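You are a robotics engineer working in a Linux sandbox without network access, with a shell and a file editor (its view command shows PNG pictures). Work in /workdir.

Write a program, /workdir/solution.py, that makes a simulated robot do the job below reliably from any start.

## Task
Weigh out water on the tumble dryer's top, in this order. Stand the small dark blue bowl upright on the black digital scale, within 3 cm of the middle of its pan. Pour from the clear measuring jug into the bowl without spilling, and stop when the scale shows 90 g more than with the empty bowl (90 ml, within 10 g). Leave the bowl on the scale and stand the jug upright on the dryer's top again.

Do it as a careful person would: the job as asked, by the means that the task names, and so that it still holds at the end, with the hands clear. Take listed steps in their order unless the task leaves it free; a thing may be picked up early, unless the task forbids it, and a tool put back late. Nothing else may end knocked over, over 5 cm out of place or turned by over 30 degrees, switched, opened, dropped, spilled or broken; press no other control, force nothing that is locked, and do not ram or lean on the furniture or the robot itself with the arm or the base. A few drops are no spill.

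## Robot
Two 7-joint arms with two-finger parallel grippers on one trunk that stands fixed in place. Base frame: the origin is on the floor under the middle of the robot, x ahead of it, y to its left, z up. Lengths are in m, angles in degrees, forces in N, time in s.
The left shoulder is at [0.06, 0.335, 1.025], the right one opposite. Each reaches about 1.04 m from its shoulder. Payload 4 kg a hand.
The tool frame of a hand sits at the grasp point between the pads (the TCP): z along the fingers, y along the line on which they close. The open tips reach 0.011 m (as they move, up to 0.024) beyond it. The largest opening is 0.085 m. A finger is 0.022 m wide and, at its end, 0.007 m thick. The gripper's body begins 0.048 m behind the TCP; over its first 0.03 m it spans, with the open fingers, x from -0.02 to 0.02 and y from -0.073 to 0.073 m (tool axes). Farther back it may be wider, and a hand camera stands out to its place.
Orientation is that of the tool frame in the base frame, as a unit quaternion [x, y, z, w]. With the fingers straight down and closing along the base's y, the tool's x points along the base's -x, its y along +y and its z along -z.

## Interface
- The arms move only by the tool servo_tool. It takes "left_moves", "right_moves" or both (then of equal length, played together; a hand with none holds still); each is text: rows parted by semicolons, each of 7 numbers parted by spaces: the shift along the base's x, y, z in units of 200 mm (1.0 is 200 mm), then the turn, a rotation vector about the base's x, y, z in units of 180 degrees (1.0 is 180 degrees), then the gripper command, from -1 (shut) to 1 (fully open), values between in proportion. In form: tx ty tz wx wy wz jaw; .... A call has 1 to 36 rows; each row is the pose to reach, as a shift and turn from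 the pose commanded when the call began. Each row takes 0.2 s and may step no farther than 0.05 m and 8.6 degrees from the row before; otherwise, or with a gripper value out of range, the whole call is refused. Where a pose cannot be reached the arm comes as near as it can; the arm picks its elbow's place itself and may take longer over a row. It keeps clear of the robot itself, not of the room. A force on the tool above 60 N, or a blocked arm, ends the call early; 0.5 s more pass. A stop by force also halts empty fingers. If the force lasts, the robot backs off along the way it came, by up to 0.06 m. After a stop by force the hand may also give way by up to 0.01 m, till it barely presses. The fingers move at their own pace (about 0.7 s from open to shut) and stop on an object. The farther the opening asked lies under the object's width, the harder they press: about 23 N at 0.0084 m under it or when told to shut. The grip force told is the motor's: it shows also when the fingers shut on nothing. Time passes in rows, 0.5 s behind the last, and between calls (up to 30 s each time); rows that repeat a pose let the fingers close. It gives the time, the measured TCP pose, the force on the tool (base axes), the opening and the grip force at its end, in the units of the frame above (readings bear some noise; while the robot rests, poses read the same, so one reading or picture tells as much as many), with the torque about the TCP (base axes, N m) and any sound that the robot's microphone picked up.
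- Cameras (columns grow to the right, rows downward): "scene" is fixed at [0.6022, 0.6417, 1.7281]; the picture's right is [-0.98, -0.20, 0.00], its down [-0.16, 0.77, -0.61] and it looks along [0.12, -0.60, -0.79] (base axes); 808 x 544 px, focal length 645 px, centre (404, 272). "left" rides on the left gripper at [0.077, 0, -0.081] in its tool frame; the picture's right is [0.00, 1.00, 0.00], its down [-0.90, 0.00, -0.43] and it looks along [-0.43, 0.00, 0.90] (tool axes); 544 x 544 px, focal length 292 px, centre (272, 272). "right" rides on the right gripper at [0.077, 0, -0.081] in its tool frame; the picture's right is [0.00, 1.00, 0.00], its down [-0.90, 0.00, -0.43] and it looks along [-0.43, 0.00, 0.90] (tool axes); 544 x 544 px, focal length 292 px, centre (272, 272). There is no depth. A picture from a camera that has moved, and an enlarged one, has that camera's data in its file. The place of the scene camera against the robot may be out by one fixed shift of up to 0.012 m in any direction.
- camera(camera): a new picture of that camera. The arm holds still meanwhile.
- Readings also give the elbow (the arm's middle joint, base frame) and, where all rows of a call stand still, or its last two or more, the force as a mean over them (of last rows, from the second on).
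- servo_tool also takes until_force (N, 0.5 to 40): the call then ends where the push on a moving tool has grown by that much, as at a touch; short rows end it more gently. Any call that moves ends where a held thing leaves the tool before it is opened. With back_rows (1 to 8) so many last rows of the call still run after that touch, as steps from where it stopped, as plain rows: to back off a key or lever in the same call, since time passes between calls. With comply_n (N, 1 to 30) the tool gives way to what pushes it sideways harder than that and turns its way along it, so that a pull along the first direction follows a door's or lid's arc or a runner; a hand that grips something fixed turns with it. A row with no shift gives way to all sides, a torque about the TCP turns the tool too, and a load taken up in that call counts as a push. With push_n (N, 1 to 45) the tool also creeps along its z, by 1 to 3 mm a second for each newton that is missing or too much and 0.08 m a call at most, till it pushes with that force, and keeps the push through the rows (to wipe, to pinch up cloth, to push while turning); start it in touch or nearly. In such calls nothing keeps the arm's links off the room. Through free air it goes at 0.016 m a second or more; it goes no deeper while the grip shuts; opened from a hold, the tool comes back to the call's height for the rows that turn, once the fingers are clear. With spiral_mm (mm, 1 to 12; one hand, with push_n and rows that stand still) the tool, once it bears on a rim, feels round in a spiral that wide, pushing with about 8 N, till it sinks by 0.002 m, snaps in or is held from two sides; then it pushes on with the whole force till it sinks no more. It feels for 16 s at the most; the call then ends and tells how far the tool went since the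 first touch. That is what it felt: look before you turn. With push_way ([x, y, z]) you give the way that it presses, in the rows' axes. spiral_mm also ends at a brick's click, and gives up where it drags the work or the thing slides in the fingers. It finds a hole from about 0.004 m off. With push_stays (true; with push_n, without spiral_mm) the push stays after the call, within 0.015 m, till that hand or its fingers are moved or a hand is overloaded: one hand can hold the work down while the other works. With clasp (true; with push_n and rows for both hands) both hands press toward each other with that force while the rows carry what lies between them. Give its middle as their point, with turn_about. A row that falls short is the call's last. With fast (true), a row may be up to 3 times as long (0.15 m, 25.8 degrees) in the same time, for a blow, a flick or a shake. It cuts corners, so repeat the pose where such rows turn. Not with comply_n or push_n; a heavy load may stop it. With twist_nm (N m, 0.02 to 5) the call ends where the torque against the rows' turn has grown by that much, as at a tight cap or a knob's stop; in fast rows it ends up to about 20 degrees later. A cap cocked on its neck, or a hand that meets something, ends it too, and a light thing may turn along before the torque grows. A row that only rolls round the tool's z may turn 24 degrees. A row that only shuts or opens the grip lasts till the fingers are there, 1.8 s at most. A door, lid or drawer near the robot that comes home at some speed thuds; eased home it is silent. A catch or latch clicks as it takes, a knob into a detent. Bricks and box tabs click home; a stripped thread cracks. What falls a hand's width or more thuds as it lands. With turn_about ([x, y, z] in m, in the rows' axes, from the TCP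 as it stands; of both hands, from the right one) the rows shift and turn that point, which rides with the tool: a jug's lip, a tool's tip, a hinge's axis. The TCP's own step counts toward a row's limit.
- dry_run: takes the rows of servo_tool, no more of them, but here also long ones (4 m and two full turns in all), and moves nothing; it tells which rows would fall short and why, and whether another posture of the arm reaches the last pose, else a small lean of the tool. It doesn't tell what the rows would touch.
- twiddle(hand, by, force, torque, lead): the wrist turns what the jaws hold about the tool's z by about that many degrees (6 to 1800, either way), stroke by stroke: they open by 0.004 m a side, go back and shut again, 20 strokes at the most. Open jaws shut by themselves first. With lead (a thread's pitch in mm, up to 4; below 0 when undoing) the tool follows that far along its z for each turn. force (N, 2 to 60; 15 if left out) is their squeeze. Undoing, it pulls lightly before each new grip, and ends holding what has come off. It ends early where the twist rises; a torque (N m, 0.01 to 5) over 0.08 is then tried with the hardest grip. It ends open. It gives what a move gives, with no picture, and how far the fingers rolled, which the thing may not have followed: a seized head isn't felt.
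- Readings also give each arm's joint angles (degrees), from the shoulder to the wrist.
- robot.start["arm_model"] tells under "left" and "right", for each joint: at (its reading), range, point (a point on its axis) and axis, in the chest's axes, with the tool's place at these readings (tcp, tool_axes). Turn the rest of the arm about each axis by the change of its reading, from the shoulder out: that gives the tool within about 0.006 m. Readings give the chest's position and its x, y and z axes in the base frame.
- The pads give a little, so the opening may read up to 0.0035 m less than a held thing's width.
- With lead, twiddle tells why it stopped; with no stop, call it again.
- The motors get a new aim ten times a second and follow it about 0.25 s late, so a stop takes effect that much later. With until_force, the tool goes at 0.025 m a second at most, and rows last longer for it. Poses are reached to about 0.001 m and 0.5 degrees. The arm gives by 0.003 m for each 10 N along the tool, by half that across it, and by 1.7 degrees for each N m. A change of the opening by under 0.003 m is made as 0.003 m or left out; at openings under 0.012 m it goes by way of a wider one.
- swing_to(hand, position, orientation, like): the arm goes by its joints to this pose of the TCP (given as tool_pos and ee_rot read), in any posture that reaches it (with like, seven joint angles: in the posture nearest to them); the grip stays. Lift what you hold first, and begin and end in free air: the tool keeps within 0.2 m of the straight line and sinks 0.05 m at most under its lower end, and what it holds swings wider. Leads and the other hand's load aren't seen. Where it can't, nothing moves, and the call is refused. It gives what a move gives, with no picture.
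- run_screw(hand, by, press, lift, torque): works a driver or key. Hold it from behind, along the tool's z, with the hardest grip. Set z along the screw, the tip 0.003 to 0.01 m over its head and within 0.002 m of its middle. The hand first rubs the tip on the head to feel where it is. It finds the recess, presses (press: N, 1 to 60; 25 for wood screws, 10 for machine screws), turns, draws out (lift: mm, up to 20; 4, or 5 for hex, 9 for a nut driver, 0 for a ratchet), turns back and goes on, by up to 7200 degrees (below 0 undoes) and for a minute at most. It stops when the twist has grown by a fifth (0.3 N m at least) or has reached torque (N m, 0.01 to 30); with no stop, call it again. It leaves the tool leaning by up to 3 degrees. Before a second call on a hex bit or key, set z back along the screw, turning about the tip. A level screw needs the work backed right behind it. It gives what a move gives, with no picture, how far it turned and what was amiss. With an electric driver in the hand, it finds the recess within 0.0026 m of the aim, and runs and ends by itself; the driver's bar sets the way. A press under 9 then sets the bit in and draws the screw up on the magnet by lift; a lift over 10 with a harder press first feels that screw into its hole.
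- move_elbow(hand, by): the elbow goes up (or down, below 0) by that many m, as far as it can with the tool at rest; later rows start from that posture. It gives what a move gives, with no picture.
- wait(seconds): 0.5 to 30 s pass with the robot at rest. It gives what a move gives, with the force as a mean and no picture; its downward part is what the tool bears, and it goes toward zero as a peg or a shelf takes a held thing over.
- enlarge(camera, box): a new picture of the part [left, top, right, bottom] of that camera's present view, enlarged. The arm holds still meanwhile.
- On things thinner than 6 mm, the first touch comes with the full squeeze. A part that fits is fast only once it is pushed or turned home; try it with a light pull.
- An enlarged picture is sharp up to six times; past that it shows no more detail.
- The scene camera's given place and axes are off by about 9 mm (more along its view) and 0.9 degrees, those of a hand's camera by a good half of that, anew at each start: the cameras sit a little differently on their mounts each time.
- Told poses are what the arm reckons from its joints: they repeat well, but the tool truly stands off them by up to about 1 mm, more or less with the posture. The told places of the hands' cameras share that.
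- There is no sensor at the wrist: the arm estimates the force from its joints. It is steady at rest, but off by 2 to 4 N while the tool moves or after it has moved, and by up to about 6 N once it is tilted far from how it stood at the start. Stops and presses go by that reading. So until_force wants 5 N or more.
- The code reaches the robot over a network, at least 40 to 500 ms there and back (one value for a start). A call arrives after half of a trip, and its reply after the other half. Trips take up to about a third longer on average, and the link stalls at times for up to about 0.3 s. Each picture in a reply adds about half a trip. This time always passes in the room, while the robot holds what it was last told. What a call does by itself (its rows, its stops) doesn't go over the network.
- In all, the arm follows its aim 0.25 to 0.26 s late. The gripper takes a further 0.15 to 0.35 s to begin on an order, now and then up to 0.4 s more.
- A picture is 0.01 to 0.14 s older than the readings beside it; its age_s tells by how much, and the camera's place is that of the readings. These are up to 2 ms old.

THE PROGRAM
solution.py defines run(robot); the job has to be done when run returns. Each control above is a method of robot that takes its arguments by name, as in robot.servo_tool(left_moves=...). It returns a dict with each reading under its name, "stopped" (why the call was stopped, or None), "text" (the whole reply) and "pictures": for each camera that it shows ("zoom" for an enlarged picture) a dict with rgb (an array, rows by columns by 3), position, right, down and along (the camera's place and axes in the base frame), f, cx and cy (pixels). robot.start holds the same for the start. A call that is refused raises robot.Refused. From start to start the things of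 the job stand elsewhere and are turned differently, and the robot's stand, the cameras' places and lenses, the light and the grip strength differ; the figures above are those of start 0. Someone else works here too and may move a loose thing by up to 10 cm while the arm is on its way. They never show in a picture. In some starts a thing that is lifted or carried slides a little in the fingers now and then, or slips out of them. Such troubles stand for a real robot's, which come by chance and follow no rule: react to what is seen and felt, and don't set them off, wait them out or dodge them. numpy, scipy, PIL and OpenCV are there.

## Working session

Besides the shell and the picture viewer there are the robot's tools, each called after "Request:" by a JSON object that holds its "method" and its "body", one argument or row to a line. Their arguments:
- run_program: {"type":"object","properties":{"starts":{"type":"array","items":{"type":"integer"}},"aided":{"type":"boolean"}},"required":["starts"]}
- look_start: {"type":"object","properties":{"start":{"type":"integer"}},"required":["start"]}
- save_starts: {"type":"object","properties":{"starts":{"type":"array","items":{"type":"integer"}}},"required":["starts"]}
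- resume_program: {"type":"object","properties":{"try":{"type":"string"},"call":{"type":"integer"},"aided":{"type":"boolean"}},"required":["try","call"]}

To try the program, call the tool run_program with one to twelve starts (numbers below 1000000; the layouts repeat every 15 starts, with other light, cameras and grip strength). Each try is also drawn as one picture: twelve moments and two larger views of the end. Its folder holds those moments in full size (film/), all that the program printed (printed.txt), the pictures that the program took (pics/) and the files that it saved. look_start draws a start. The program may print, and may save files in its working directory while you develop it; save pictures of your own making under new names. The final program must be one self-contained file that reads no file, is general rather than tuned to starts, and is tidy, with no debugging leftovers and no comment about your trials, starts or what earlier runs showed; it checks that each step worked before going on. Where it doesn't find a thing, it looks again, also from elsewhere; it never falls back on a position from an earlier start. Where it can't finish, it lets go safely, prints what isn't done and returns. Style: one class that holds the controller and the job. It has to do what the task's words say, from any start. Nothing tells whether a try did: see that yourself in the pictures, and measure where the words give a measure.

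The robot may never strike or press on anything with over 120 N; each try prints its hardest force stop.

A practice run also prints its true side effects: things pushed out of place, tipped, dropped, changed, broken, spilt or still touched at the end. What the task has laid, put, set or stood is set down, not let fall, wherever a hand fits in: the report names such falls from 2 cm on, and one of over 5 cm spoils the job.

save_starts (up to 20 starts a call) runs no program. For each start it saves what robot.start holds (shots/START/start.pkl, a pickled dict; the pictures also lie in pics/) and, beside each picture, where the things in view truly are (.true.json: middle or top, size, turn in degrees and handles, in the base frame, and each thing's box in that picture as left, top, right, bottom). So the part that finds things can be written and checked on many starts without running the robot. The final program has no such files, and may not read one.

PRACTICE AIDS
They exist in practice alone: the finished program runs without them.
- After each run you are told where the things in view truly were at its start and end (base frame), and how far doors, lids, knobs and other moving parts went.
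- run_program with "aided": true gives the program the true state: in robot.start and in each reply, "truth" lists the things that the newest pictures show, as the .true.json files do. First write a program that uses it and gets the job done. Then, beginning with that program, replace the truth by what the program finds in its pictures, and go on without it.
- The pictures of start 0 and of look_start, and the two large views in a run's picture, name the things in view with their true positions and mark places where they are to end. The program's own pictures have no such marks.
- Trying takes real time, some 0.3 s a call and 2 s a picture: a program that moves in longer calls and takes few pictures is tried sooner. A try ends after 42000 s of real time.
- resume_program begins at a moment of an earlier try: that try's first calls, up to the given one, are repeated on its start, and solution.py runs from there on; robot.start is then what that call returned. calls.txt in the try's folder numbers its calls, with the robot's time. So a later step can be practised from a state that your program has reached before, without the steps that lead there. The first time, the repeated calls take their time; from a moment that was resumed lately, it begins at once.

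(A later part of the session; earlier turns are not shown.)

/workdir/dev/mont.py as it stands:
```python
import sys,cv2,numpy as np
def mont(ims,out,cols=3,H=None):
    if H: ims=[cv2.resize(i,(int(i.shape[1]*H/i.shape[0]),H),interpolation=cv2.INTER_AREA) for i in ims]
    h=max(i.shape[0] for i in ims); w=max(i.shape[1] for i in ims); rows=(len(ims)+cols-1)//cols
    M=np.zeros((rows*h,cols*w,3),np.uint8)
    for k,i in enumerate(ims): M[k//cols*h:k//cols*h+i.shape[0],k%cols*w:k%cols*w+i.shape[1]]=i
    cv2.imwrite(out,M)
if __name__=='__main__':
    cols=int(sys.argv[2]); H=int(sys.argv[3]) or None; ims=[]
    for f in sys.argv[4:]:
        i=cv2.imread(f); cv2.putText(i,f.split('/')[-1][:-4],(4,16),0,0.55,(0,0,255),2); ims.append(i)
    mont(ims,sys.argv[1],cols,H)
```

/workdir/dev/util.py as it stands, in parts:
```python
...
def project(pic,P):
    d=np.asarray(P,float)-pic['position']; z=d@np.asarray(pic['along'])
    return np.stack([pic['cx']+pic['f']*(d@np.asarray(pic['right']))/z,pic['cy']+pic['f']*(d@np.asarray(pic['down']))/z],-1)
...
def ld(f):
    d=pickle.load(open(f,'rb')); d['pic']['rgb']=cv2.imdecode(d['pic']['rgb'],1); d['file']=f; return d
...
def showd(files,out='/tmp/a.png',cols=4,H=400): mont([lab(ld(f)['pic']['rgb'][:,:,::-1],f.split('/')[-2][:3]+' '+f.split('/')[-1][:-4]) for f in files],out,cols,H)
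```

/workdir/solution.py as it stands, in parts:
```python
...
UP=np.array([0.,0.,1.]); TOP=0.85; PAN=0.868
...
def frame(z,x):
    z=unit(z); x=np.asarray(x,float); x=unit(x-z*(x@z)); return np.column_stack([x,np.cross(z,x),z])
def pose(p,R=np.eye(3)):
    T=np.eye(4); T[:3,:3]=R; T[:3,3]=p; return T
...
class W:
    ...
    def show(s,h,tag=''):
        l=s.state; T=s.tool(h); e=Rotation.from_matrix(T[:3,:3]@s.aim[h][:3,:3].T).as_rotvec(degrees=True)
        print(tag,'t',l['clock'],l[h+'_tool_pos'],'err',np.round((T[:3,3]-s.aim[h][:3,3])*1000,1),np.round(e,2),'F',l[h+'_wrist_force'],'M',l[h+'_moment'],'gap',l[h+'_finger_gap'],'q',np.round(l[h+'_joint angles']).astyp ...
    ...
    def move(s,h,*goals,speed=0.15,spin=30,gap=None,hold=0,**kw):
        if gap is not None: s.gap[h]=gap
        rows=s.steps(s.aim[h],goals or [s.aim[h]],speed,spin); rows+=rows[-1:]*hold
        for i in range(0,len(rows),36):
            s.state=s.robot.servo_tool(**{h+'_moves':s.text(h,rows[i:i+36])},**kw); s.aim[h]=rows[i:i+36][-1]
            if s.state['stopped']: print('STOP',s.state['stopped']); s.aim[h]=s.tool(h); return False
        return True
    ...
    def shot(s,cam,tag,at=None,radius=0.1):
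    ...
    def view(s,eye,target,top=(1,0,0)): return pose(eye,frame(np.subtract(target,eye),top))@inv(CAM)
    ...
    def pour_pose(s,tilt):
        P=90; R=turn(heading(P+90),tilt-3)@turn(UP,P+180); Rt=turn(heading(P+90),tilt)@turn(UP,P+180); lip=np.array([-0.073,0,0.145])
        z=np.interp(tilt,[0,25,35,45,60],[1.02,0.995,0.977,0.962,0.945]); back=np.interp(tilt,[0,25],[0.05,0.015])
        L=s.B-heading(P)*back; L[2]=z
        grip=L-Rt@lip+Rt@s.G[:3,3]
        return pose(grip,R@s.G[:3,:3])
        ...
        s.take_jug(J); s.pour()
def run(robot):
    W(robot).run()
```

View /tmp/a.png

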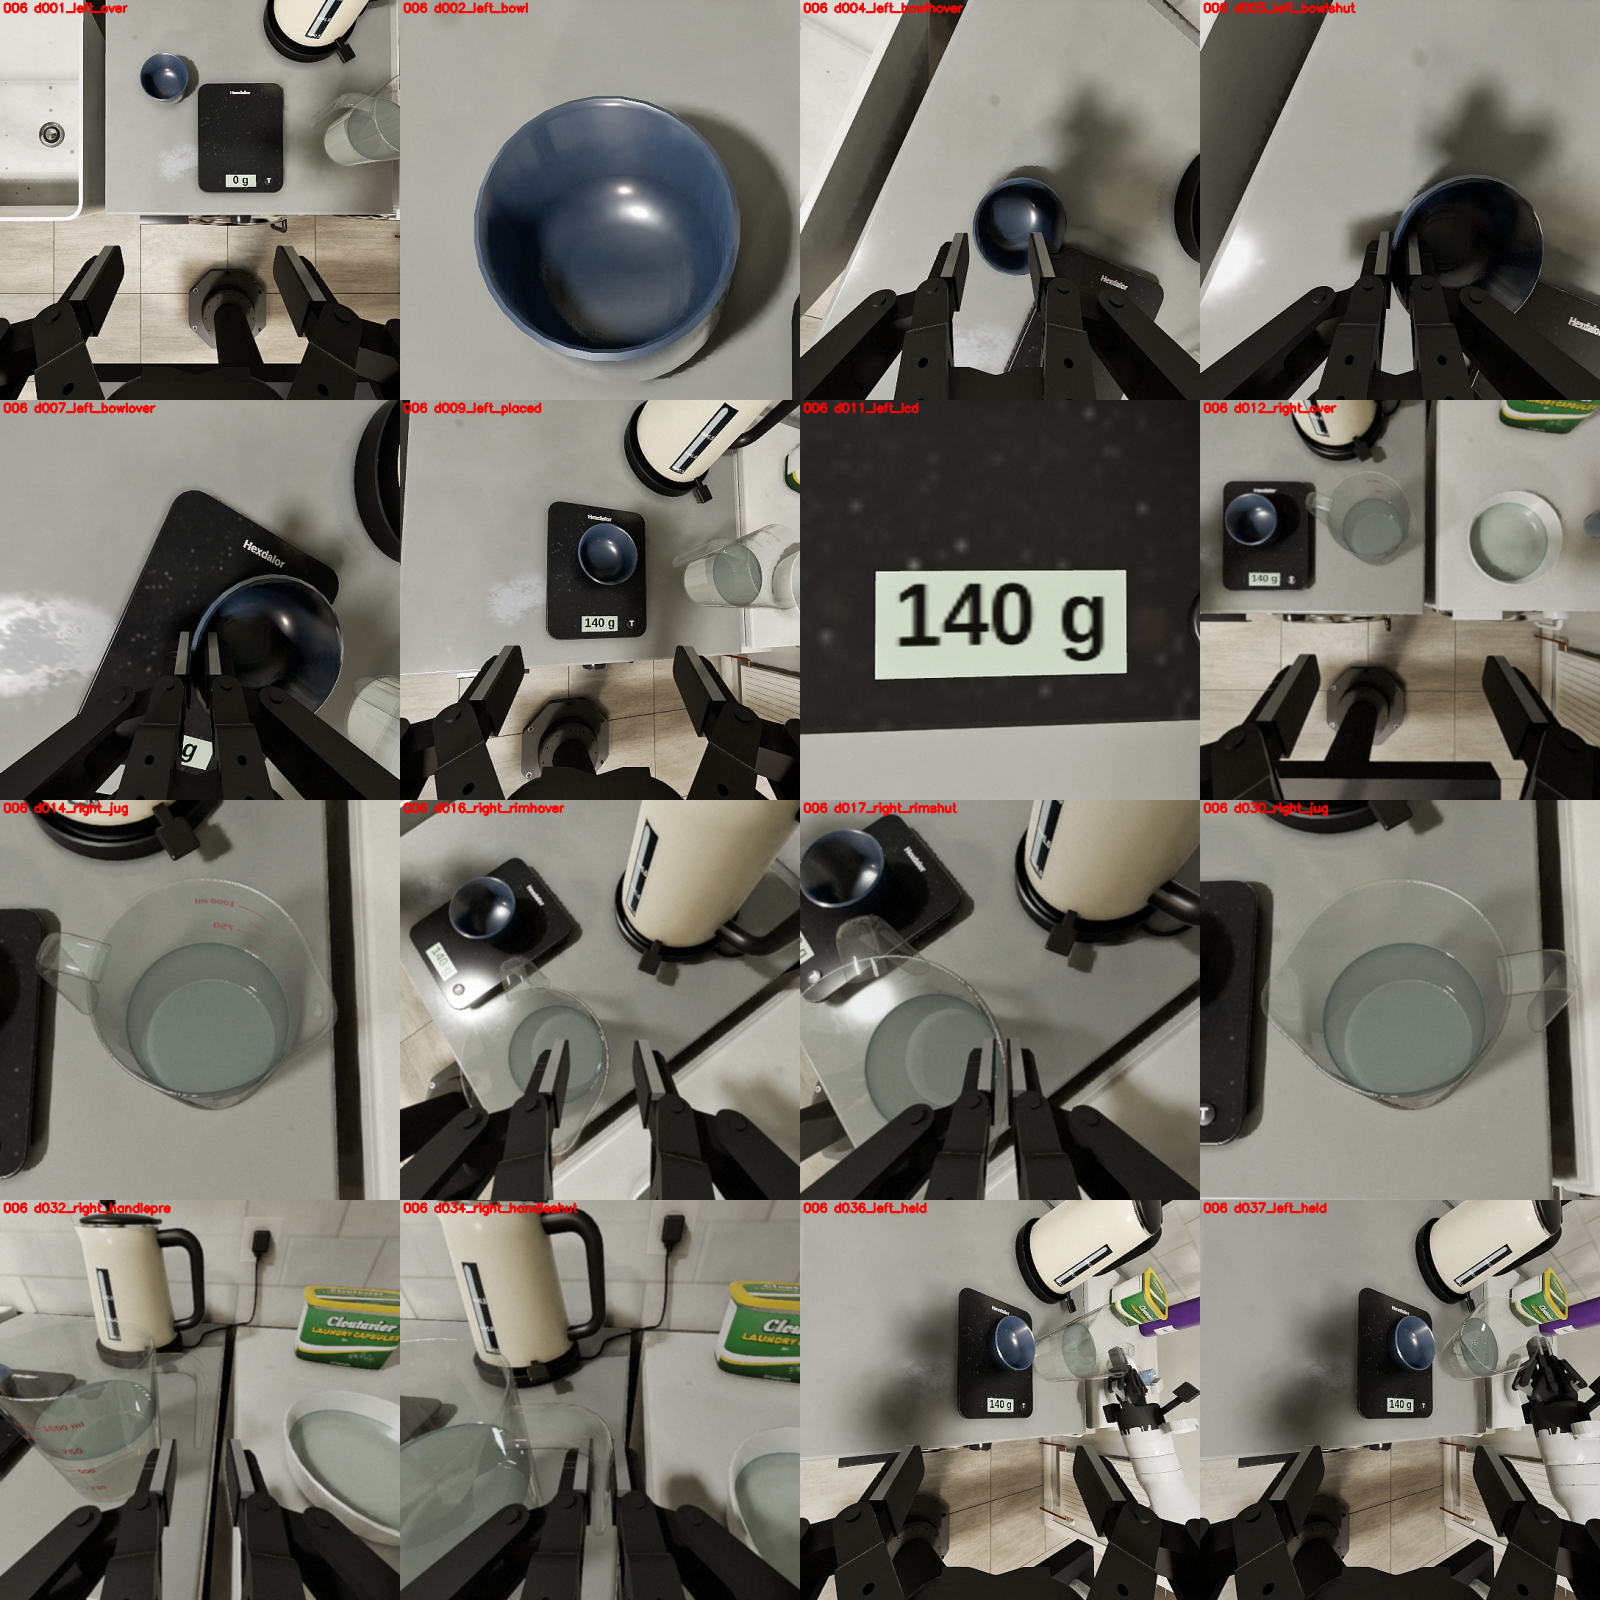

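Request:
{"method": "resume_program", "body": {
  "try": "006_start11",
  "call": 78,
  "aided": true
}}

```text
start 11: the program crashed; ended at 133 s after 1 calls; force stops 0; side effects: water jug is still touched; picture: runs/007_start11/film.png
truly, at the start (base frame, m): lather bowl middle [0.859, 0.218, 0.871], turned -175.0 degrees; powder scale pan top [0.768, 0.07, 0.868], turned -90.0 degrees; water jug middle [0.749, -0.139, 0.922], turned 73.0 degrees; tumble dryer top top [0.882, 0.05, 0.85], turned -90.0 degrees; powder scale tare button middle [0.664, 0.015, 0.869], slid to -0.0 (shut 0.0, open 0.002)
truly, at the end (base frame, m): lather bowl middle [0.768, 0.069, 0.889], turned -176.0 degrees; powder scale pan top [0.768, 0.07, 0.868], turned -90.0 degrees; water jug middle [0.768, -0.057, 0.965], turned -90.0 degrees; tumble dryer top top [0.882, 0.05, 0.85], turned -90.0 degrees; kettle switch middle [0.903, -0.128, 0.888], turned to 0.0 degrees (shut 0.0, open 14.0); powder scale middle [0.75, 0.07, 0.859], turned -90.0 degrees; tumble dryer water tank middle [0.665, 0.238, 0.768], slid to 0.0 (shut 0.0, open 0.2); kettle lid middle [1.001, -0.076, 1.065], turned to -0.0 degrees (shut 0.0, open 82.0); tumble dryer program dial middle [0.583, 0.055, 0.776], turned to 0.0 degrees (shut 0.0, open 315.0); kettle middle [1.0, -0.104, 0.964], turned -90.0 degrees; kettle base middle [1.0, -0.072, 0.861], turned -90.0 degrees; tumble dryer power button middle [0.591, -0.1, 0.76], slid to -0.0 (shut 0.0, open 0.002); tumble dryer start button middle [0.591, -0.205, 0.76], slid to -0.0 (shut 0.0, open 0.002); vinegar bowl middle [0.74, -0.41, 0.876], turned -90.0 degrees; washing machine soap drawer middle [0.684, -0.395, 0.77],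 slid to 0.0 (shut 0.0, open 0.2); kettle base cord middle [1.125, -0.26, 0.883]
truly, parts that move: powder scale tare button slides from 0 (shut) to 2 (open) mm: -0 at the start, -0 to -0 on the way, -0 at the end; tumble dryer program dial turns from 0 (shut) to 315 (open) degrees: 0 at the start, 0 to 0 on the way, 0 at the end; tumble dryer water tank slides from 0 (shut) to 200 (open) mm: 0 at the start, 0 to 0 on the way, 0 at the end; kettle lid turns from 0 (shut) to 82 (open) degrees: -0 at the start, -0 to -0 on the way, -0 at the end; kettle switch turns from 0 (shut) to 14 (open) degrees: 0 at the start, 0 to 0 on the way, 0 at the end; tumble dryer power button slides from 0 (shut) to 2 (open) mm: -0 at the start, -0 to -0 on the way, -0 at the end; tumble dryer start button slides from 0 (shut) to 2 (open) mm: -0 at the start, -0 to -0 on the way, -0 at the end; washing machine soap drawer slides from 0 (shut) to 200 (open) mm: 0 at the start, 0 to 0 on the way, 0 at the end
Traceback (most recent call last):
  File "solution.py", line 158, in run
    ref=ink(s.shot('left','lcd30',lcd,0.05)); s.shot('left','wide')
            ~~~~~~^^^^^^^^^^^^^^^^^^^^^^^^^
  File "solution.py", line 55, in shot
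    base=s.robot.start['pictures'][cam]
         ~~~~~~~~~~~~~~~~~~~~~~~~~^^^^^
KeyError: 'left'
```

```bash
cd /workdir/dev; d=$(ls -d ../runs/* | tail -1); cut -c1-150 $d/printed.txt; python3 -c "
from util import *
f=sorted(glob.glob('$d/d*lcd*.pkl')); showd(f,'/tmp/a.png',8,200)
f=sorted(set(glob.glob('$d/d*.pkl'))-set(f)); showd(f,'/tmp/b.png',3,544)"
```

```text
Traceback (most recent call last):
  File "solution.py", line 158, in run
    ref=ink(s.shot('left','lcd30',lcd,0.05)); s.shot('left','wide')
            ~~~~~~^^^^^^^^^^^^^^^^^^^^^^^^^
  File "solution.py", line 55, in shot
    base=s.robot.start['pictures'][cam]
         ~~~~~~~~~~~~~~~~~~~~~~~~~^^^^^
KeyError: 'left'Traceback (most recent call last):
  File "<string>", line 3, in <module>
    f=sorted(glob.glob('../runs/007_start11/d*lcd*.pkl')); showd(f,'/tmp/a.png',8,200)
                                                           ~~~~~^^^^^^^^^^^^^^^^^^^^^^
  File "/workdir/dev/util.py", line 27, in showd
    def showd(files,out='/tmp/a.png',cols=4,H=400): mont([lab(ld(f)['pic']['rgb'][:,:,::-1],f.split('/')[-2][:3]+' '+f.split('/')[-1][:-4]) for f in files],out,cols,H)
                                                    ~~~~^^^^^^^^^^^^^^^^^^^^^^^^^^^^^^^^^^^^^^^^^^^^^^^^^^^^^^^^^^^^^^^^^^^^^^^^^^^^^^^^^^^^^^^^^^^^^^^^^^^^^^^^^^^^^^^
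  File "/workdir/dev/mont.py", line 4, in mont
    h=max(i.shape[0] for i in ims); w=max(i.shape[1] for i in ims); rows=(len(ims)+cols-1)//cols
ValueError: max() iterable argument is empty
```

View /tmp/a.png

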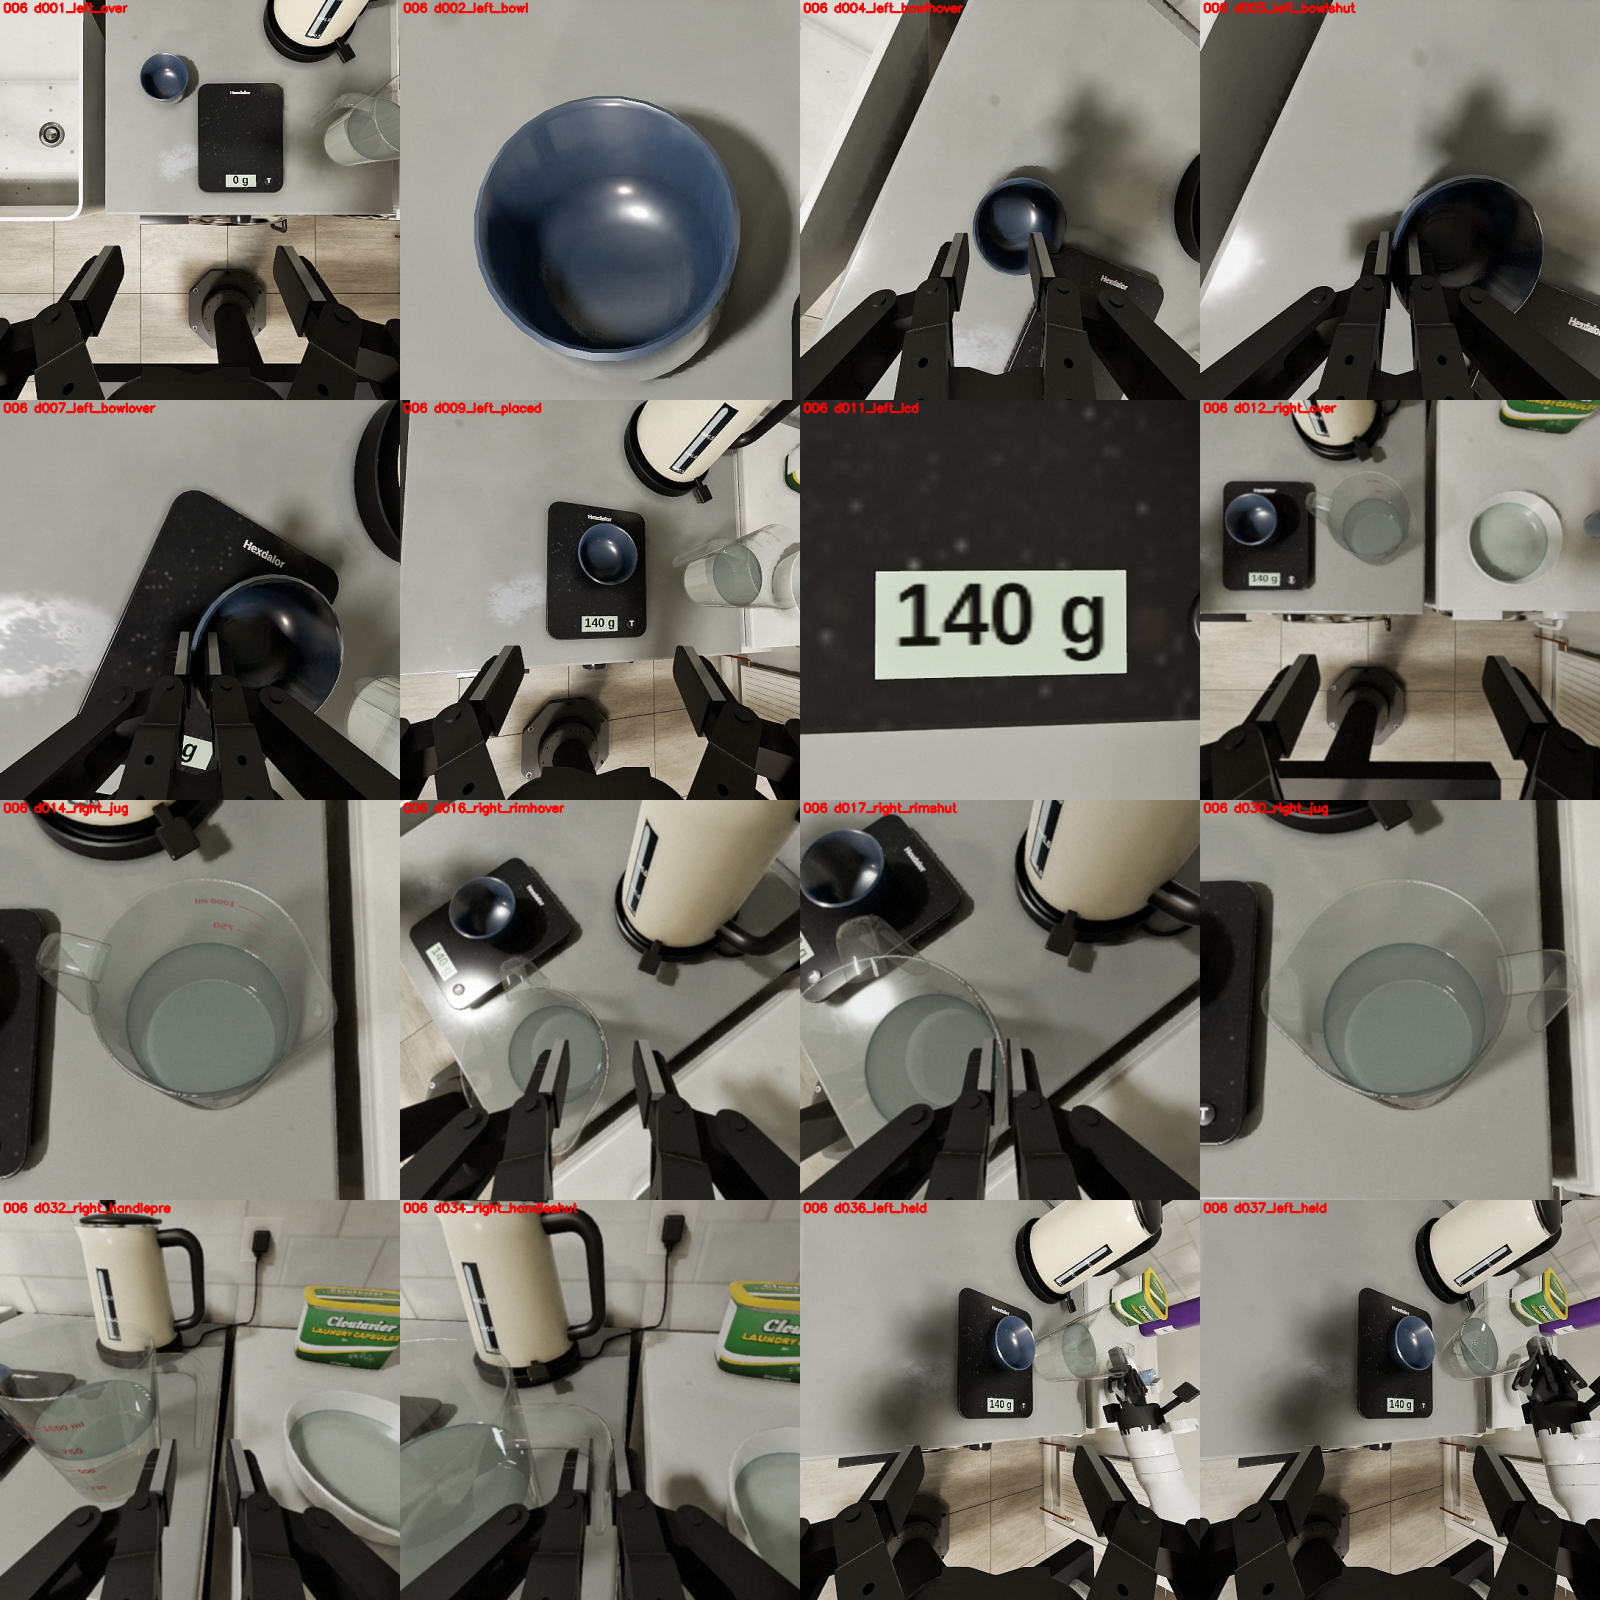

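View /tmp/b.png

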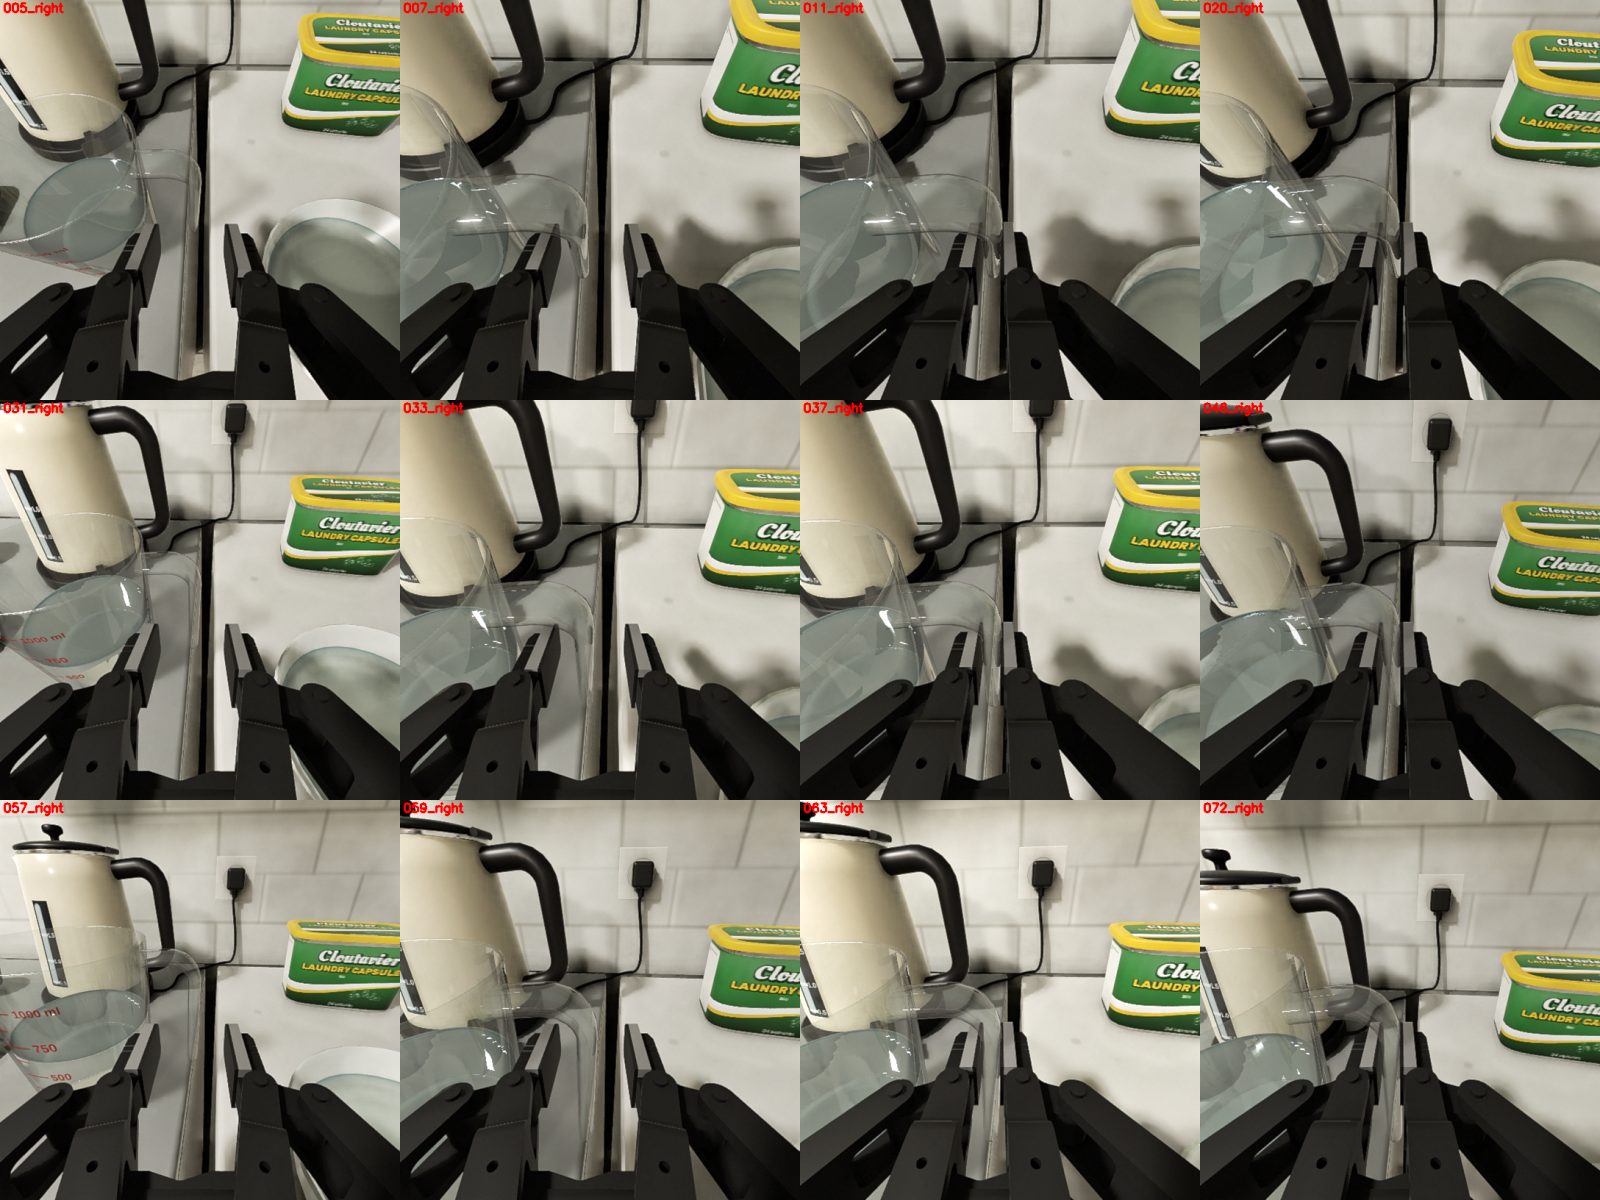

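```bash
cd /workdir/dev; rm /tmp/a.png /tmp/b.png; sed -i "s/^def run(robot):/def run(robot):\n    robot.start['pictures'].update(robot.camera(camera='left')['pictures'])/" p1.py; cat a1lib.py p1.py > ../solution.py
```

```text
(no output)
```

Request:
{"method": "resume_program", "body": {
  "try": "006_start11",
  "call": 78,
  "aided": true
}}

```text
start 11: the program ran to its end; ended at 186 s after 56 calls; force stops 0; side effects: water jug is still touched; picture: runs/008_start11/film.png
truly, at the start (base frame, m): lather bowl middle [0.859, 0.218, 0.871], turned -175.0 degrees; powder scale pan top [0.768, 0.07, 0.868], turned -90.0 degrees; water jug middle [0.749, -0.139, 0.922], turned 73.0 degrees; tumble dryer top top [0.882, 0.05, 0.85], turned -90.0 degrees; powder scale tare button middle [0.664, 0.015, 0.869], slid to -0.0 (shut 0.0, open 0.002)
truly, at the end (base frame, m): lather bowl middle [0.768, 0.069, 0.889], turned -176.0 degrees; water jug middle [0.768, -0.057, 0.965], turned -89.0 degrees; tumble dryer top top [0.882, 0.05, 0.85], turned -90.0 degrees; kettle switch middle [0.903, -0.128, 0.888], turned to 0.0 degrees (shut 0.0, open 14.0); powder scale tare button middle [0.664, 0.015, 0.869], slid to -0.0 (shut 0.0, open 0.002); powder scale middle [0.75, 0.07, 0.859], turned -90.0 degrees; tumble dryer water tank middle [0.665, 0.238, 0.768], slid to 0.0 (shut 0.0, open 0.2); kettle lid middle [1.001, -0.076, 1.065], turned to -0.0 degrees (shut 0.0, open 82.0); tumble dryer program dial middle [0.583, 0.055, 0.776], turned to 0.0 degrees (shut 0.0, open 315.0); kettle middle [1.0, -0.104, 0.964], turned -90.0 degrees; kettle base middle [1.0, -0.072, 0.861], turned -90.0 degrees; tumble dryer power button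 middle [0.591, -0.1, 0.76], slid to -0.0 (shut 0.0, open 0.002); tumble dryer start button middle [0.591, -0.205, 0.76], slid to -0.0 (shut 0.0, open 0.002); vinegar bowl middle [0.74, -0.41, 0.876], turned -90.0 degrees; washing machine soap drawer middle [0.684, -0.395, 0.77], slid to 0.0 (shut 0.0, open 0.2); kettle base cord middle [1.125, -0.26, 0.883]
truly, parts that move: powder scale tare button slides from 0 (shut) to 2 (open) mm: -0 at the start, -0 to -0 on the way, -0 at the end; kettle switch turns from 0 (shut) to 14 (open) degrees: 0 at the start, 0 to 0 on the way, 0 at the end; kettle lid turns from 0 (shut) to 82 (open) degrees: -0 at the start, -0 to -0 on the way, -0 at the end; tumble dryer water tank slides from 0 (shut) to 200 (open) mm: 0 at the start, 0 to 0 on the way, 0 at the end; tumble dryer power button slides from 0 (shut) to 2 (open) mm: -0 at the start, -0 to -0 on the way, -0 at the end; tumble dryer program dial turns from 0 (shut) to 315 (open) degrees: 0 at the start, 0 to 0 on the way, 0 at the end; washing machine soap drawer slides from 0 (shut) to 200 (open) mm: 0 at the start, 0 to 0 on the way, 0 at the end; tumble dryer start button slides from 0 (shut) to 2 (open) mm: -0 at the start, -0 to -0 on the way, -0 at the end
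tilt 31.5 t 135.1 [0.7586, -0.1104, 1.0344] err [ 0.3  1.  -0.5] [0.2  0.2  0.13] F [-1.0, 2.0, -4.5] M [-0.53, 0.46, -0.37] gap 0.0099 q [ 19  43 -22  99 -54 -59  71] 
diff 97
136.9
138.7
140.5
142.2
tilt 33.0 t 144.2 [0.7593, -0.1092, 1.0361] err [ 1.   0.8 -0.4] [0.1  0.08 0.12] F [-0.7, 3.0, -5.0] M [-0.52, 0.39, -0.54] gap 0.0099 q [ 20  43 -21  98 -54 -59  73] 
146.4
148.2
150.1
151.9
156.2
tilt 34.5 t 157.9 [0.7586, -0.1077, 1.0371] err [ 0.3  0.8 -1. ] [-0.03 -0.02  0.1 ] F [0.3, 1.4, -5.5] M [-0.59, 0.47, -0.27] gap 0.0099 q [ 20  43 -20  98 -55 -60  75] 
160.1
161.8
163.5
165.3
169.5
tilt 36.0 t 171.3 [0.7587, -0.1062, 1.0388] err [ 0.4  0.6 -1.1] [ 0.1  -0.18 -0.01] F [0.6, 0.7, -6.5] M [-0.32, 0.21, -0.2] gap 0.0099 q [ 21  43 -20  98 -55 -60  76] 
173.5
175.3
177.1
178.8
183.2
```

```bash
cd /workdir/dev; d=$(ls -d ../runs/* | tail -1); cut -c1-80 $d/printed.txt | tr '\n' '|'; python3 -c "
from util import *
f=sorted(glob.glob('$d/d*lcd*.pkl')); showd(f,'/tmp/a.png',8,200)
f=sorted(set(glob.glob('$d/d*.pkl'))-set(f)); showd(f,'/tmp/b.png',3,544)"
```

```text
tilt 31.5 t 135.1 [0.7586, -0.1104, 1.0344] err [ 0.3  1.  -0.5] [0.2  0.2  0.13|diff 97|136.9|138.7|140.5|142.2|tilt 33.0 t 144.2 [0.7593, -0.1092, 1.0361] err [ 1.   0.8 -0.4] [0.1  0.08 0.12|146.4|148.2|150.1|151.9|156.2|tilt 34.5 t 157.9 [0.7586, -0.1077, 1.0371] err [ 0.3  0.8 -1. ] [-0.03 -0.02  0|160.1|161.8|163.5|165.3|169.5|tilt 36.0 t 171.3 [0.7587, -0.1062, 1.0388] err [ 0.4  0.6 -1.1] [ 0.1  -0.18 -0|173.5|175.3|177.1|178.8|183.2|
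```

```bash
cd /workdir/dev; python3 -c "
from util import *
f=sorted(glob.glob('../runs/008*/d*.pkl')); showd([f[i] for i in (0,1,2,-2,-1,8)],'/tmp/b.png',3,400)"
```

```text
(no output)
```

View /tmp/b.png

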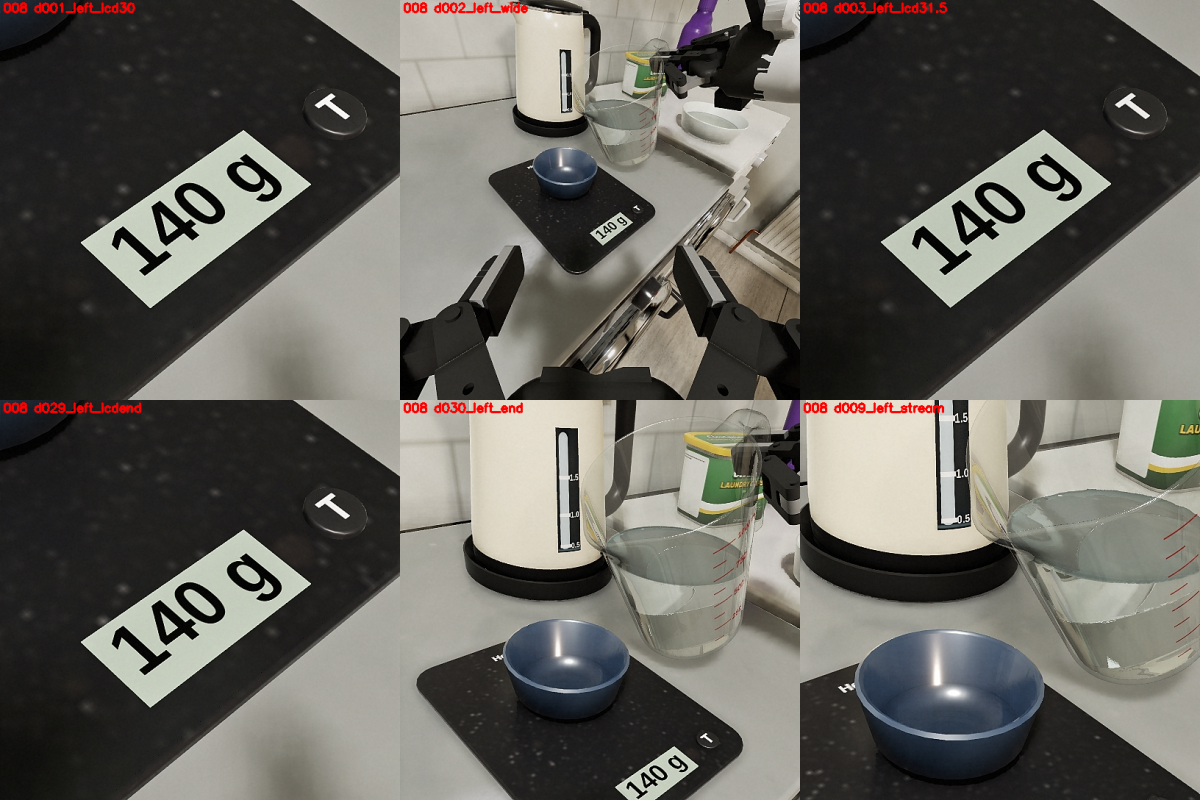

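```bash
cd /workdir/dev; ls -l --time-style=full-iso ../runs/008*/{solution.py,d001*,d030*,film.png,printed.txt} | cut -c30-; cat > p1.py <<'EOF'
def lcd_crop(pic,lcd):
    X,Y=np.meshgrid(np.linspace(0.05,-0.05,300),np.linspace(0.03,-0.03,180)); uv=project(pic,lcd+np.stack([Y,X,0*X],-1)).astype(np.float32)
    g=cv2.remap(cv2.cvtColor(pic['rgb'],cv2.COLOR_RGB2GRAY),uv[...,0],uv[...,1],cv2.INTER_LINEAR)
    m=(g>0.5*(np.percentile(g,10)+np.percentile(g[70:110,90:210],85))).astype(np.uint8)
    cs=[c for c in cv2.findContours(m,cv2.RETR_EXTERNAL,cv2.CHAIN_APPROX_NONE)[0] if cv2.pointPolygonTest(cv2.convexHull(c),(150,90),False)>=0]
    c=max(cs,key=cv2.contourArea)[:,0].astype(np.float32); q=np.array([c[np.argmax(c@d)] for d in ([-1,-1],[1,-1],[1,1],[-1,1])])
    return cv2.warpPerspective(g,cv2.getPerspectiveTransform(q,np.float32([[0,0],[179,0],[179,71],[0,71]])),(180,72))
def run(robot):
    robot.start['pictures'].update(robot.camera(camera='left')['pictures'])
    s=W(robot); h='right'
    s.P=np.array([0.768,0.07,0.868]); s.B=np.array([0.768,0.069,PAN]); pitch=np.radians(15); z=np.array([0,np.cos(pitch),-np.sin(pitch)])
    s.G=pose(np.array([0.095,0,0.100])-0.010*z,frame(z,UP)); s.aim[h]=s.pour_pose(30); s.gap[h]=0; lcd=s.P-[0.104,0,0]
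    s.move('left',s.view(s.P+[-0.20,0.16,0.22],s.P+[-0.06,-0.02,0.0],top=(1,-0.8,1)))
    crops=[]
    def rd(tag):
        c=lcd_crop(s.shot('left','lcd',lcd,0.05),lcd); crops.append(np.vstack([c,cv2.putText(np.full((22,180),255,np.uint8),'%s t=%.1f'%(tag,s.state['clock']),(2,16),0,0.5,0,1)])); return cv2.GaussianBlur(c,(0,0),2).astype(float)[6:-6,6:-6]
    ref=rd('30'); t=34.5
    while t<60:
        t+=1.5; s.move(h,s.pour_pose(t),spin=4); s.show(h,'tilt %.1f'%t)
        d=(np.abs(rd('%.1f'%t)-ref)>70).sum(); print('diff',d)
        if d>15: break
    for k in range(4):
        s.state=robot.wait(seconds=0.5); rd('w')
    for j in range(3):
        t+=1.5; s.move(h,s.pour_pose(t),spin=4); s.show(h,'tilt %.1f'%t); rd('%.1f'%t); s.shot('left','stream',s.B+[0,-0.03,0.07],0.1)
        for k in range(4):
            s.state=robot.wait(seconds=0.5 if k<3 else 3); rd('w')
    s.move(h,s.pour_pose(t-8),spin=15); rd('end'); s.shot('left','end',s.B+[0,-0.03,0.07],0.15)
    while len(crops)%6: crops.append(crops[0]*0)
    cv2.imwrite('crops.png',np.vstack([np.hstack(crops[i:i+6]) for i in range(0,len(crops),6)]))
EOF
cat a1lib.py p1.py > ../solution.py; python3 -c "
from util import *
exec(open('../solution.py').read())
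print(lcd_crop(ld(glob.glob('../runs/008*/d001*')[0])['pic'],np.array([0.664,0.07,0.868])).mean())"
```

```text
563 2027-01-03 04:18:06.363645678 +0000 ../runs/008_start11/d001_left_lcd30.pkl
203 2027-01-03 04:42:40.919614746 +0000 ../runs/008_start11/d030_left_end.pkl
306 1970-01-01 00:00:00.000000000 +0000 ../runs/008_start11/film.png
801 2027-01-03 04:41:25.055302325 +0000 ../runs/008_start11/printed.txt
143 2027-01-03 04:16:14.027480020 +0000 ../runs/008_start11/solution.py
162.98263888888889
```

Request:
{"method": "resume_program", "body": {
  "try": "006_start11",
  "call": 78,
  "aided": true
}}

```text
start 11: the program ran to its end; ended at 195 s after 63 calls; force stops 0; side effects: water jug tipped; spilled 8 ml or g; water jug is still touched; something was spilt; picture: runs/009_start11/film.png
truly, at the start (base frame, m): lather bowl middle [0.859, 0.218, 0.871], turned -175.0 degrees; powder scale pan top [0.768, 0.07, 0.868], turned -90.0 degrees; water jug middle [0.749, -0.139, 0.922], turned 73.0 degrees; tumble dryer top top [0.882, 0.05, 0.85], turned -90.0 degrees; powder scale tare button middle [0.664, 0.015, 0.869], slid to -0.0 (shut 0.0, open 0.002)
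truly, at the end (base frame, m): lather bowl middle [0.768, 0.069, 0.889], turned -176.0 degrees; powder scale pan top [0.768, 0.07, 0.868], turned -90.0 degrees; water jug middle [0.768, -0.058, 0.971], turned -89.0 degrees; tumble dryer top top [0.882, 0.05, 0.85], turned -90.0 degrees; kettle switch middle [0.903, -0.128, 0.888], turned to 0.0 degrees (shut 0.0, open 14.0); powder scale tare button middle [0.664, 0.015, 0.869], slid to -0.0 (shut 0.0, open 0.002); powder scale middle [0.75, 0.07, 0.859], turned -90.0 degrees; tumble dryer water tank middle [0.665, 0.238, 0.768], slid to 0.0 (shut 0.0, open 0.2); kettle lid middle [1.001, -0.076, 1.065], turned to -0.0 degrees (shut 0.0, open 82.0); tumble dryer program dial middle [0.583, 0.055, 0.776], turned to 0.0 degrees (shut 0.0, open 315.0); kettle middle [1.0, -0.104, 0.964], turned -90.0 degrees; kettle base middle [1.0, -0.072, 0.861], turned -90.0 degrees; tumble dryer power button middle [0.591, -0.1, 0.76], slid to -0.0 (shut 0.0, open 0.002); vinegar bowl middle [0.74, -0.41, 0.876], turned -90.0 degrees; washing machine soap drawer middle [0.684, -0.395, 0.77], slid to 0.0 (shut 0.0, open 0.2); kettle base cord middle [1.125, -0.26, 0.883]
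truly, parts that move: powder scale tare button slides from 0 (shut) to 2 (open) mm: -0 at the start, -0 to -0 on the way, -0 at the end; kettle switch turns from 0 (shut) to 14 (open) degrees: 0 at the start, 0 to 0 on the way, 0 at the end; kettle lid turns from 0 (shut) to 82 (open) degrees: -0 at the start, -0 to -0 on the way, -0 at the end; tumble dryer water tank slides from 0 (shut) to 200 (open) mm: 0 at the start, 0 to 0 on the way, 0 at the end; tumble dryer power button slides from 0 (shut) to 2 (open) mm: -0 at the start, -0 to -0 on the way, -0 at the end; tumble dryer program dial turns from 0 (shut) to 315 (open) degrees: 0 at the start, 0 to 0 on the way, 0 at the end; washing machine soap drawer slides from 0 (shut) to 200 (open) mm: 0 at the start, 0 to 0 on the way, 0 at the end
tilt 36.0 t 135.9 [0.7586, -0.1063, 1.0392] err [ 0.3  0.5 -0.7] [ 0.12 -0.11 -0.03] F [0.2, 1.3, -5.1] M [-0.46, 0.4, -0.2] gap 0.0099 q [ 21  43 -20  98 -55 -60  76] 
diff 0
tilt 37.5 t 138.3 [0.7584, -0.1039, 1.0409] err [ 0.1  1.2 -1. ] [ 0.05 -0.11  0.  ] F [0.6, 0.2, -4.2] M [-0.43, 0.57, -0.07] gap 0.0099 q [ 22  43 -20  97 -56 -60  78] 
diff 0
tilt 39.0 t 140.0 [0.7587, -0.102, 1.0437] err [ 0.4  1.3 -0.1] [ 0.1  -0.15 -0.05] F [-0.3, 1.3, -4.9] M [-0.41, 0.5, -0.3] gap 0.0099 q [ 22  43 -19  97 -56 -61  80] 
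diff 0
tilt 40.5 t 141.7 [0.7585, -0.1008, 1.0452] err [ 0.2  0.5 -0.4] [ 0.23 -0.18 -0.03] F [0.1, 1.4, -5.3] M [-0.4, 0.39, -0.26] gap 0.0099 q [ 23  43 -19  97 -57 -61  81] 
diff 0
tilt 42.0 t 143.3 [0.7585, -0.0984, 1.0474] err [0.2 0.8 0. ] [-0.09 -0.19 -0.04] F [-0.2, 0.2, -4.9] M [-0.3, 0.37, -0.08] gap 0.0099 q [ 24  43 -18  96 -58 -61  83] 
diff 0
tilt 43.5 t 145.1 [0.7589, -0.0961, 1.0498] err [0.6 1.  0.7] [-0.16 -0.18 -0.01] F [-0.6, 0.2, -6.9] M [-0.35, 0.1, -0.05] gap 0.0099 q [ 24  43 -18  95 -58 -62  85] 
diff 0
tilt 45.0 t 146.8 [0.7584, -0.0936, 1.0506] err [ 0.1  1.2 -0.2] [ 0.37  0.1  -0.08] F [-0.7, 1.1, -6.9] M [-0.31, 0.08, -0.21] gap 0.0099 q [ 25  43 -18  95 -59 -61  87] 
diff 0
tilt 46.5 t 148.7 [0.7587, -0.0914, 1.0526] err [ 0.4  1.  -0.4] [0.23 0.14 0.04] F [1.6, 1.0, -5.5] M [-0.32, 0.4, -0.21] gap 0.0099 q [ 25  43 -17  94 -60 -62  89] 
diff 314
tilt 48.0 t 157.7 [0.759, -0.0891, 1.0551] err [0.7 0.8 0. ] [0.16 0.15 0.06] F [-1.1, 0.8, -4.7] M [-0.32, 0.43, -0.16] gap 0.0099 q [ 26  43 -17  94 -60 -62  91] 
tilt 49.5 t 169.5 [0.758, -0.0862, 1.0571] err [-0.3  1.2 -0. ] [ 0.29  0.11 -0.01] F [0.2, 0.7, -5.6] M [-0.24, 0.24, -0.11] gap 0.0099 q [ 27  43 -17  94 -61 -62  92] 
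tilt 51.0 t 182.1 [0.7587, -0.0837, 1.0584] err [ 0.4  1.  -0.7] [-0.14 -0.14  0.  ] F [0.3, 1.0, -6.7] M [-0.27, 0.1, -0.24] gap 0.0099 q [ 27  44 -17  93 -61 -63  94]
```

```bash
cd /workdir/dev; d=$(ls -d ../runs/* | tail -1); echo $d; cut -c1-90 $d/printed.txt | tr '\n' '|'; python3 -c "
from util import *
f=sorted(glob.glob('$d/d*stream.pkl')+glob.glob('$d/d*end.pkl')); showd(f,'/tmp/b.png',4,270); mont([cv2.imread('$d/crops.png'),cv2.imread('/tmp/b.png')],'/tmp/a.png',1)"
```

```text
../runs/009_start11
tilt 36.0 t 135.9 [0.7586, -0.1063, 1.0392] err [ 0.3  0.5 -0.7] [ 0.12 -0.11 -0.03] F [0.|diff 0|tilt 37.5 t 138.3 [0.7584, -0.1039, 1.0409] err [ 0.1  1.2 -1. ] [ 0.05 -0.11  0.  ] F [0.|diff 0|tilt 39.0 t 140.0 [0.7587, -0.102, 1.0437] err [ 0.4  1.3 -0.1] [ 0.1  -0.15 -0.05] F [-0.|diff 0|tilt 40.5 t 141.7 [0.7585, -0.1008, 1.0452] err [ 0.2  0.5 -0.4] [ 0.23 -0.18 -0.03] F [0.|diff 0|tilt 42.0 t 143.3 [0.7585, -0.0984, 1.0474] err [0.2 0.8 0. ] [-0.09 -0.19 -0.04] F [-0.2,|diff 0|tilt 43.5 t 145.1 [0.7589, -0.0961, 1.0498] err [0.6 1.  0.7] [-0.16 -0.18 -0.01] F [-0.6,|diff 0|tilt 45.0 t 146.8 [0.7584, -0.0936, 1.0506] err [ 0.1  1.2 -0.2] [ 0.37  0.1  -0.08] F [-0|diff 0|tilt 46.5 t 148.7 [0.7587, -0.0914, 1.0526] err [ 0.4  1.  -0.4] [0.23 0.14 0.04] F [1.6, |diff 314|tilt 48.0 t 157.7 [0.759, -0.0891, 1.0551] err [0.7 0.8 0. ] [0.16 0.15 0.06] F [-1.1, 0.8|tilt 49.5 t 169.5 [0.758, -0.0862, 1.0571] err [-0.3  1.2 -0. ] [ 0.29  0.11 -0.01] F [0.2|tilt 51.0 t 182.1 [0.7587, -0.0837, 1.0584] err [ 0.4  1.  -0.7] [-0.14 -0.14  0.  ] F [0.|
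```

```bash
cd /workdir/dev; ls -l --time-style=full-iso ../runs/009*/ | cut -c24- | awk '{print $3,$5}' | sort | cut -c1-8,19- | tr '\n' ' '; uptime; ps aux --sort=-%cpu | head -5 | cut -c1-200
```

```text
  1970-01- 1970-01- 2027-01- 2027-01- 2027-01- 2027-01- 2027-01- 2027-01- 2027-01- 2027-01- 2027-01- 2027-01- 2027-01- 2027-01- 2027-01- 2027-01- 2027-01- 2027-01- 2027-01- 2027-01- 2027-01- 2027-01- 2027-01- 2027-01- 2027-01- 2027-01- 2027-01- 2027-01- 2027-01- 2027-01- 2027-01- 2027-01- 2027-01- 2027-01- 2027-01- 2027-01- 2027-01- 2027-01- 2027-01- 2027-01-  07:18:24 up  4:04,  0 users,  load average: 0.00, 0.00, 0.00
USER       PID %CPU %MEM    VSZ   RSS TTY      STAT START   TIME COMMAND
root         1  0.1  0.3  64700 12792 ?        S<Ll 03:14   0:27 /process_api --firecracker-init --addr 0.0.0.0:2024 --max-ws-buffer-size 32768 --block-local-connections --log-vsock-port 5002 --contro
root      1781  0.0  0.0      0     0 ?        I    05:13   0:00 [kworker/0:0-events]
root      1883  0.0  0.0      0     0 ?        I    05:29   0:00 [kworker/1:0-events]
```

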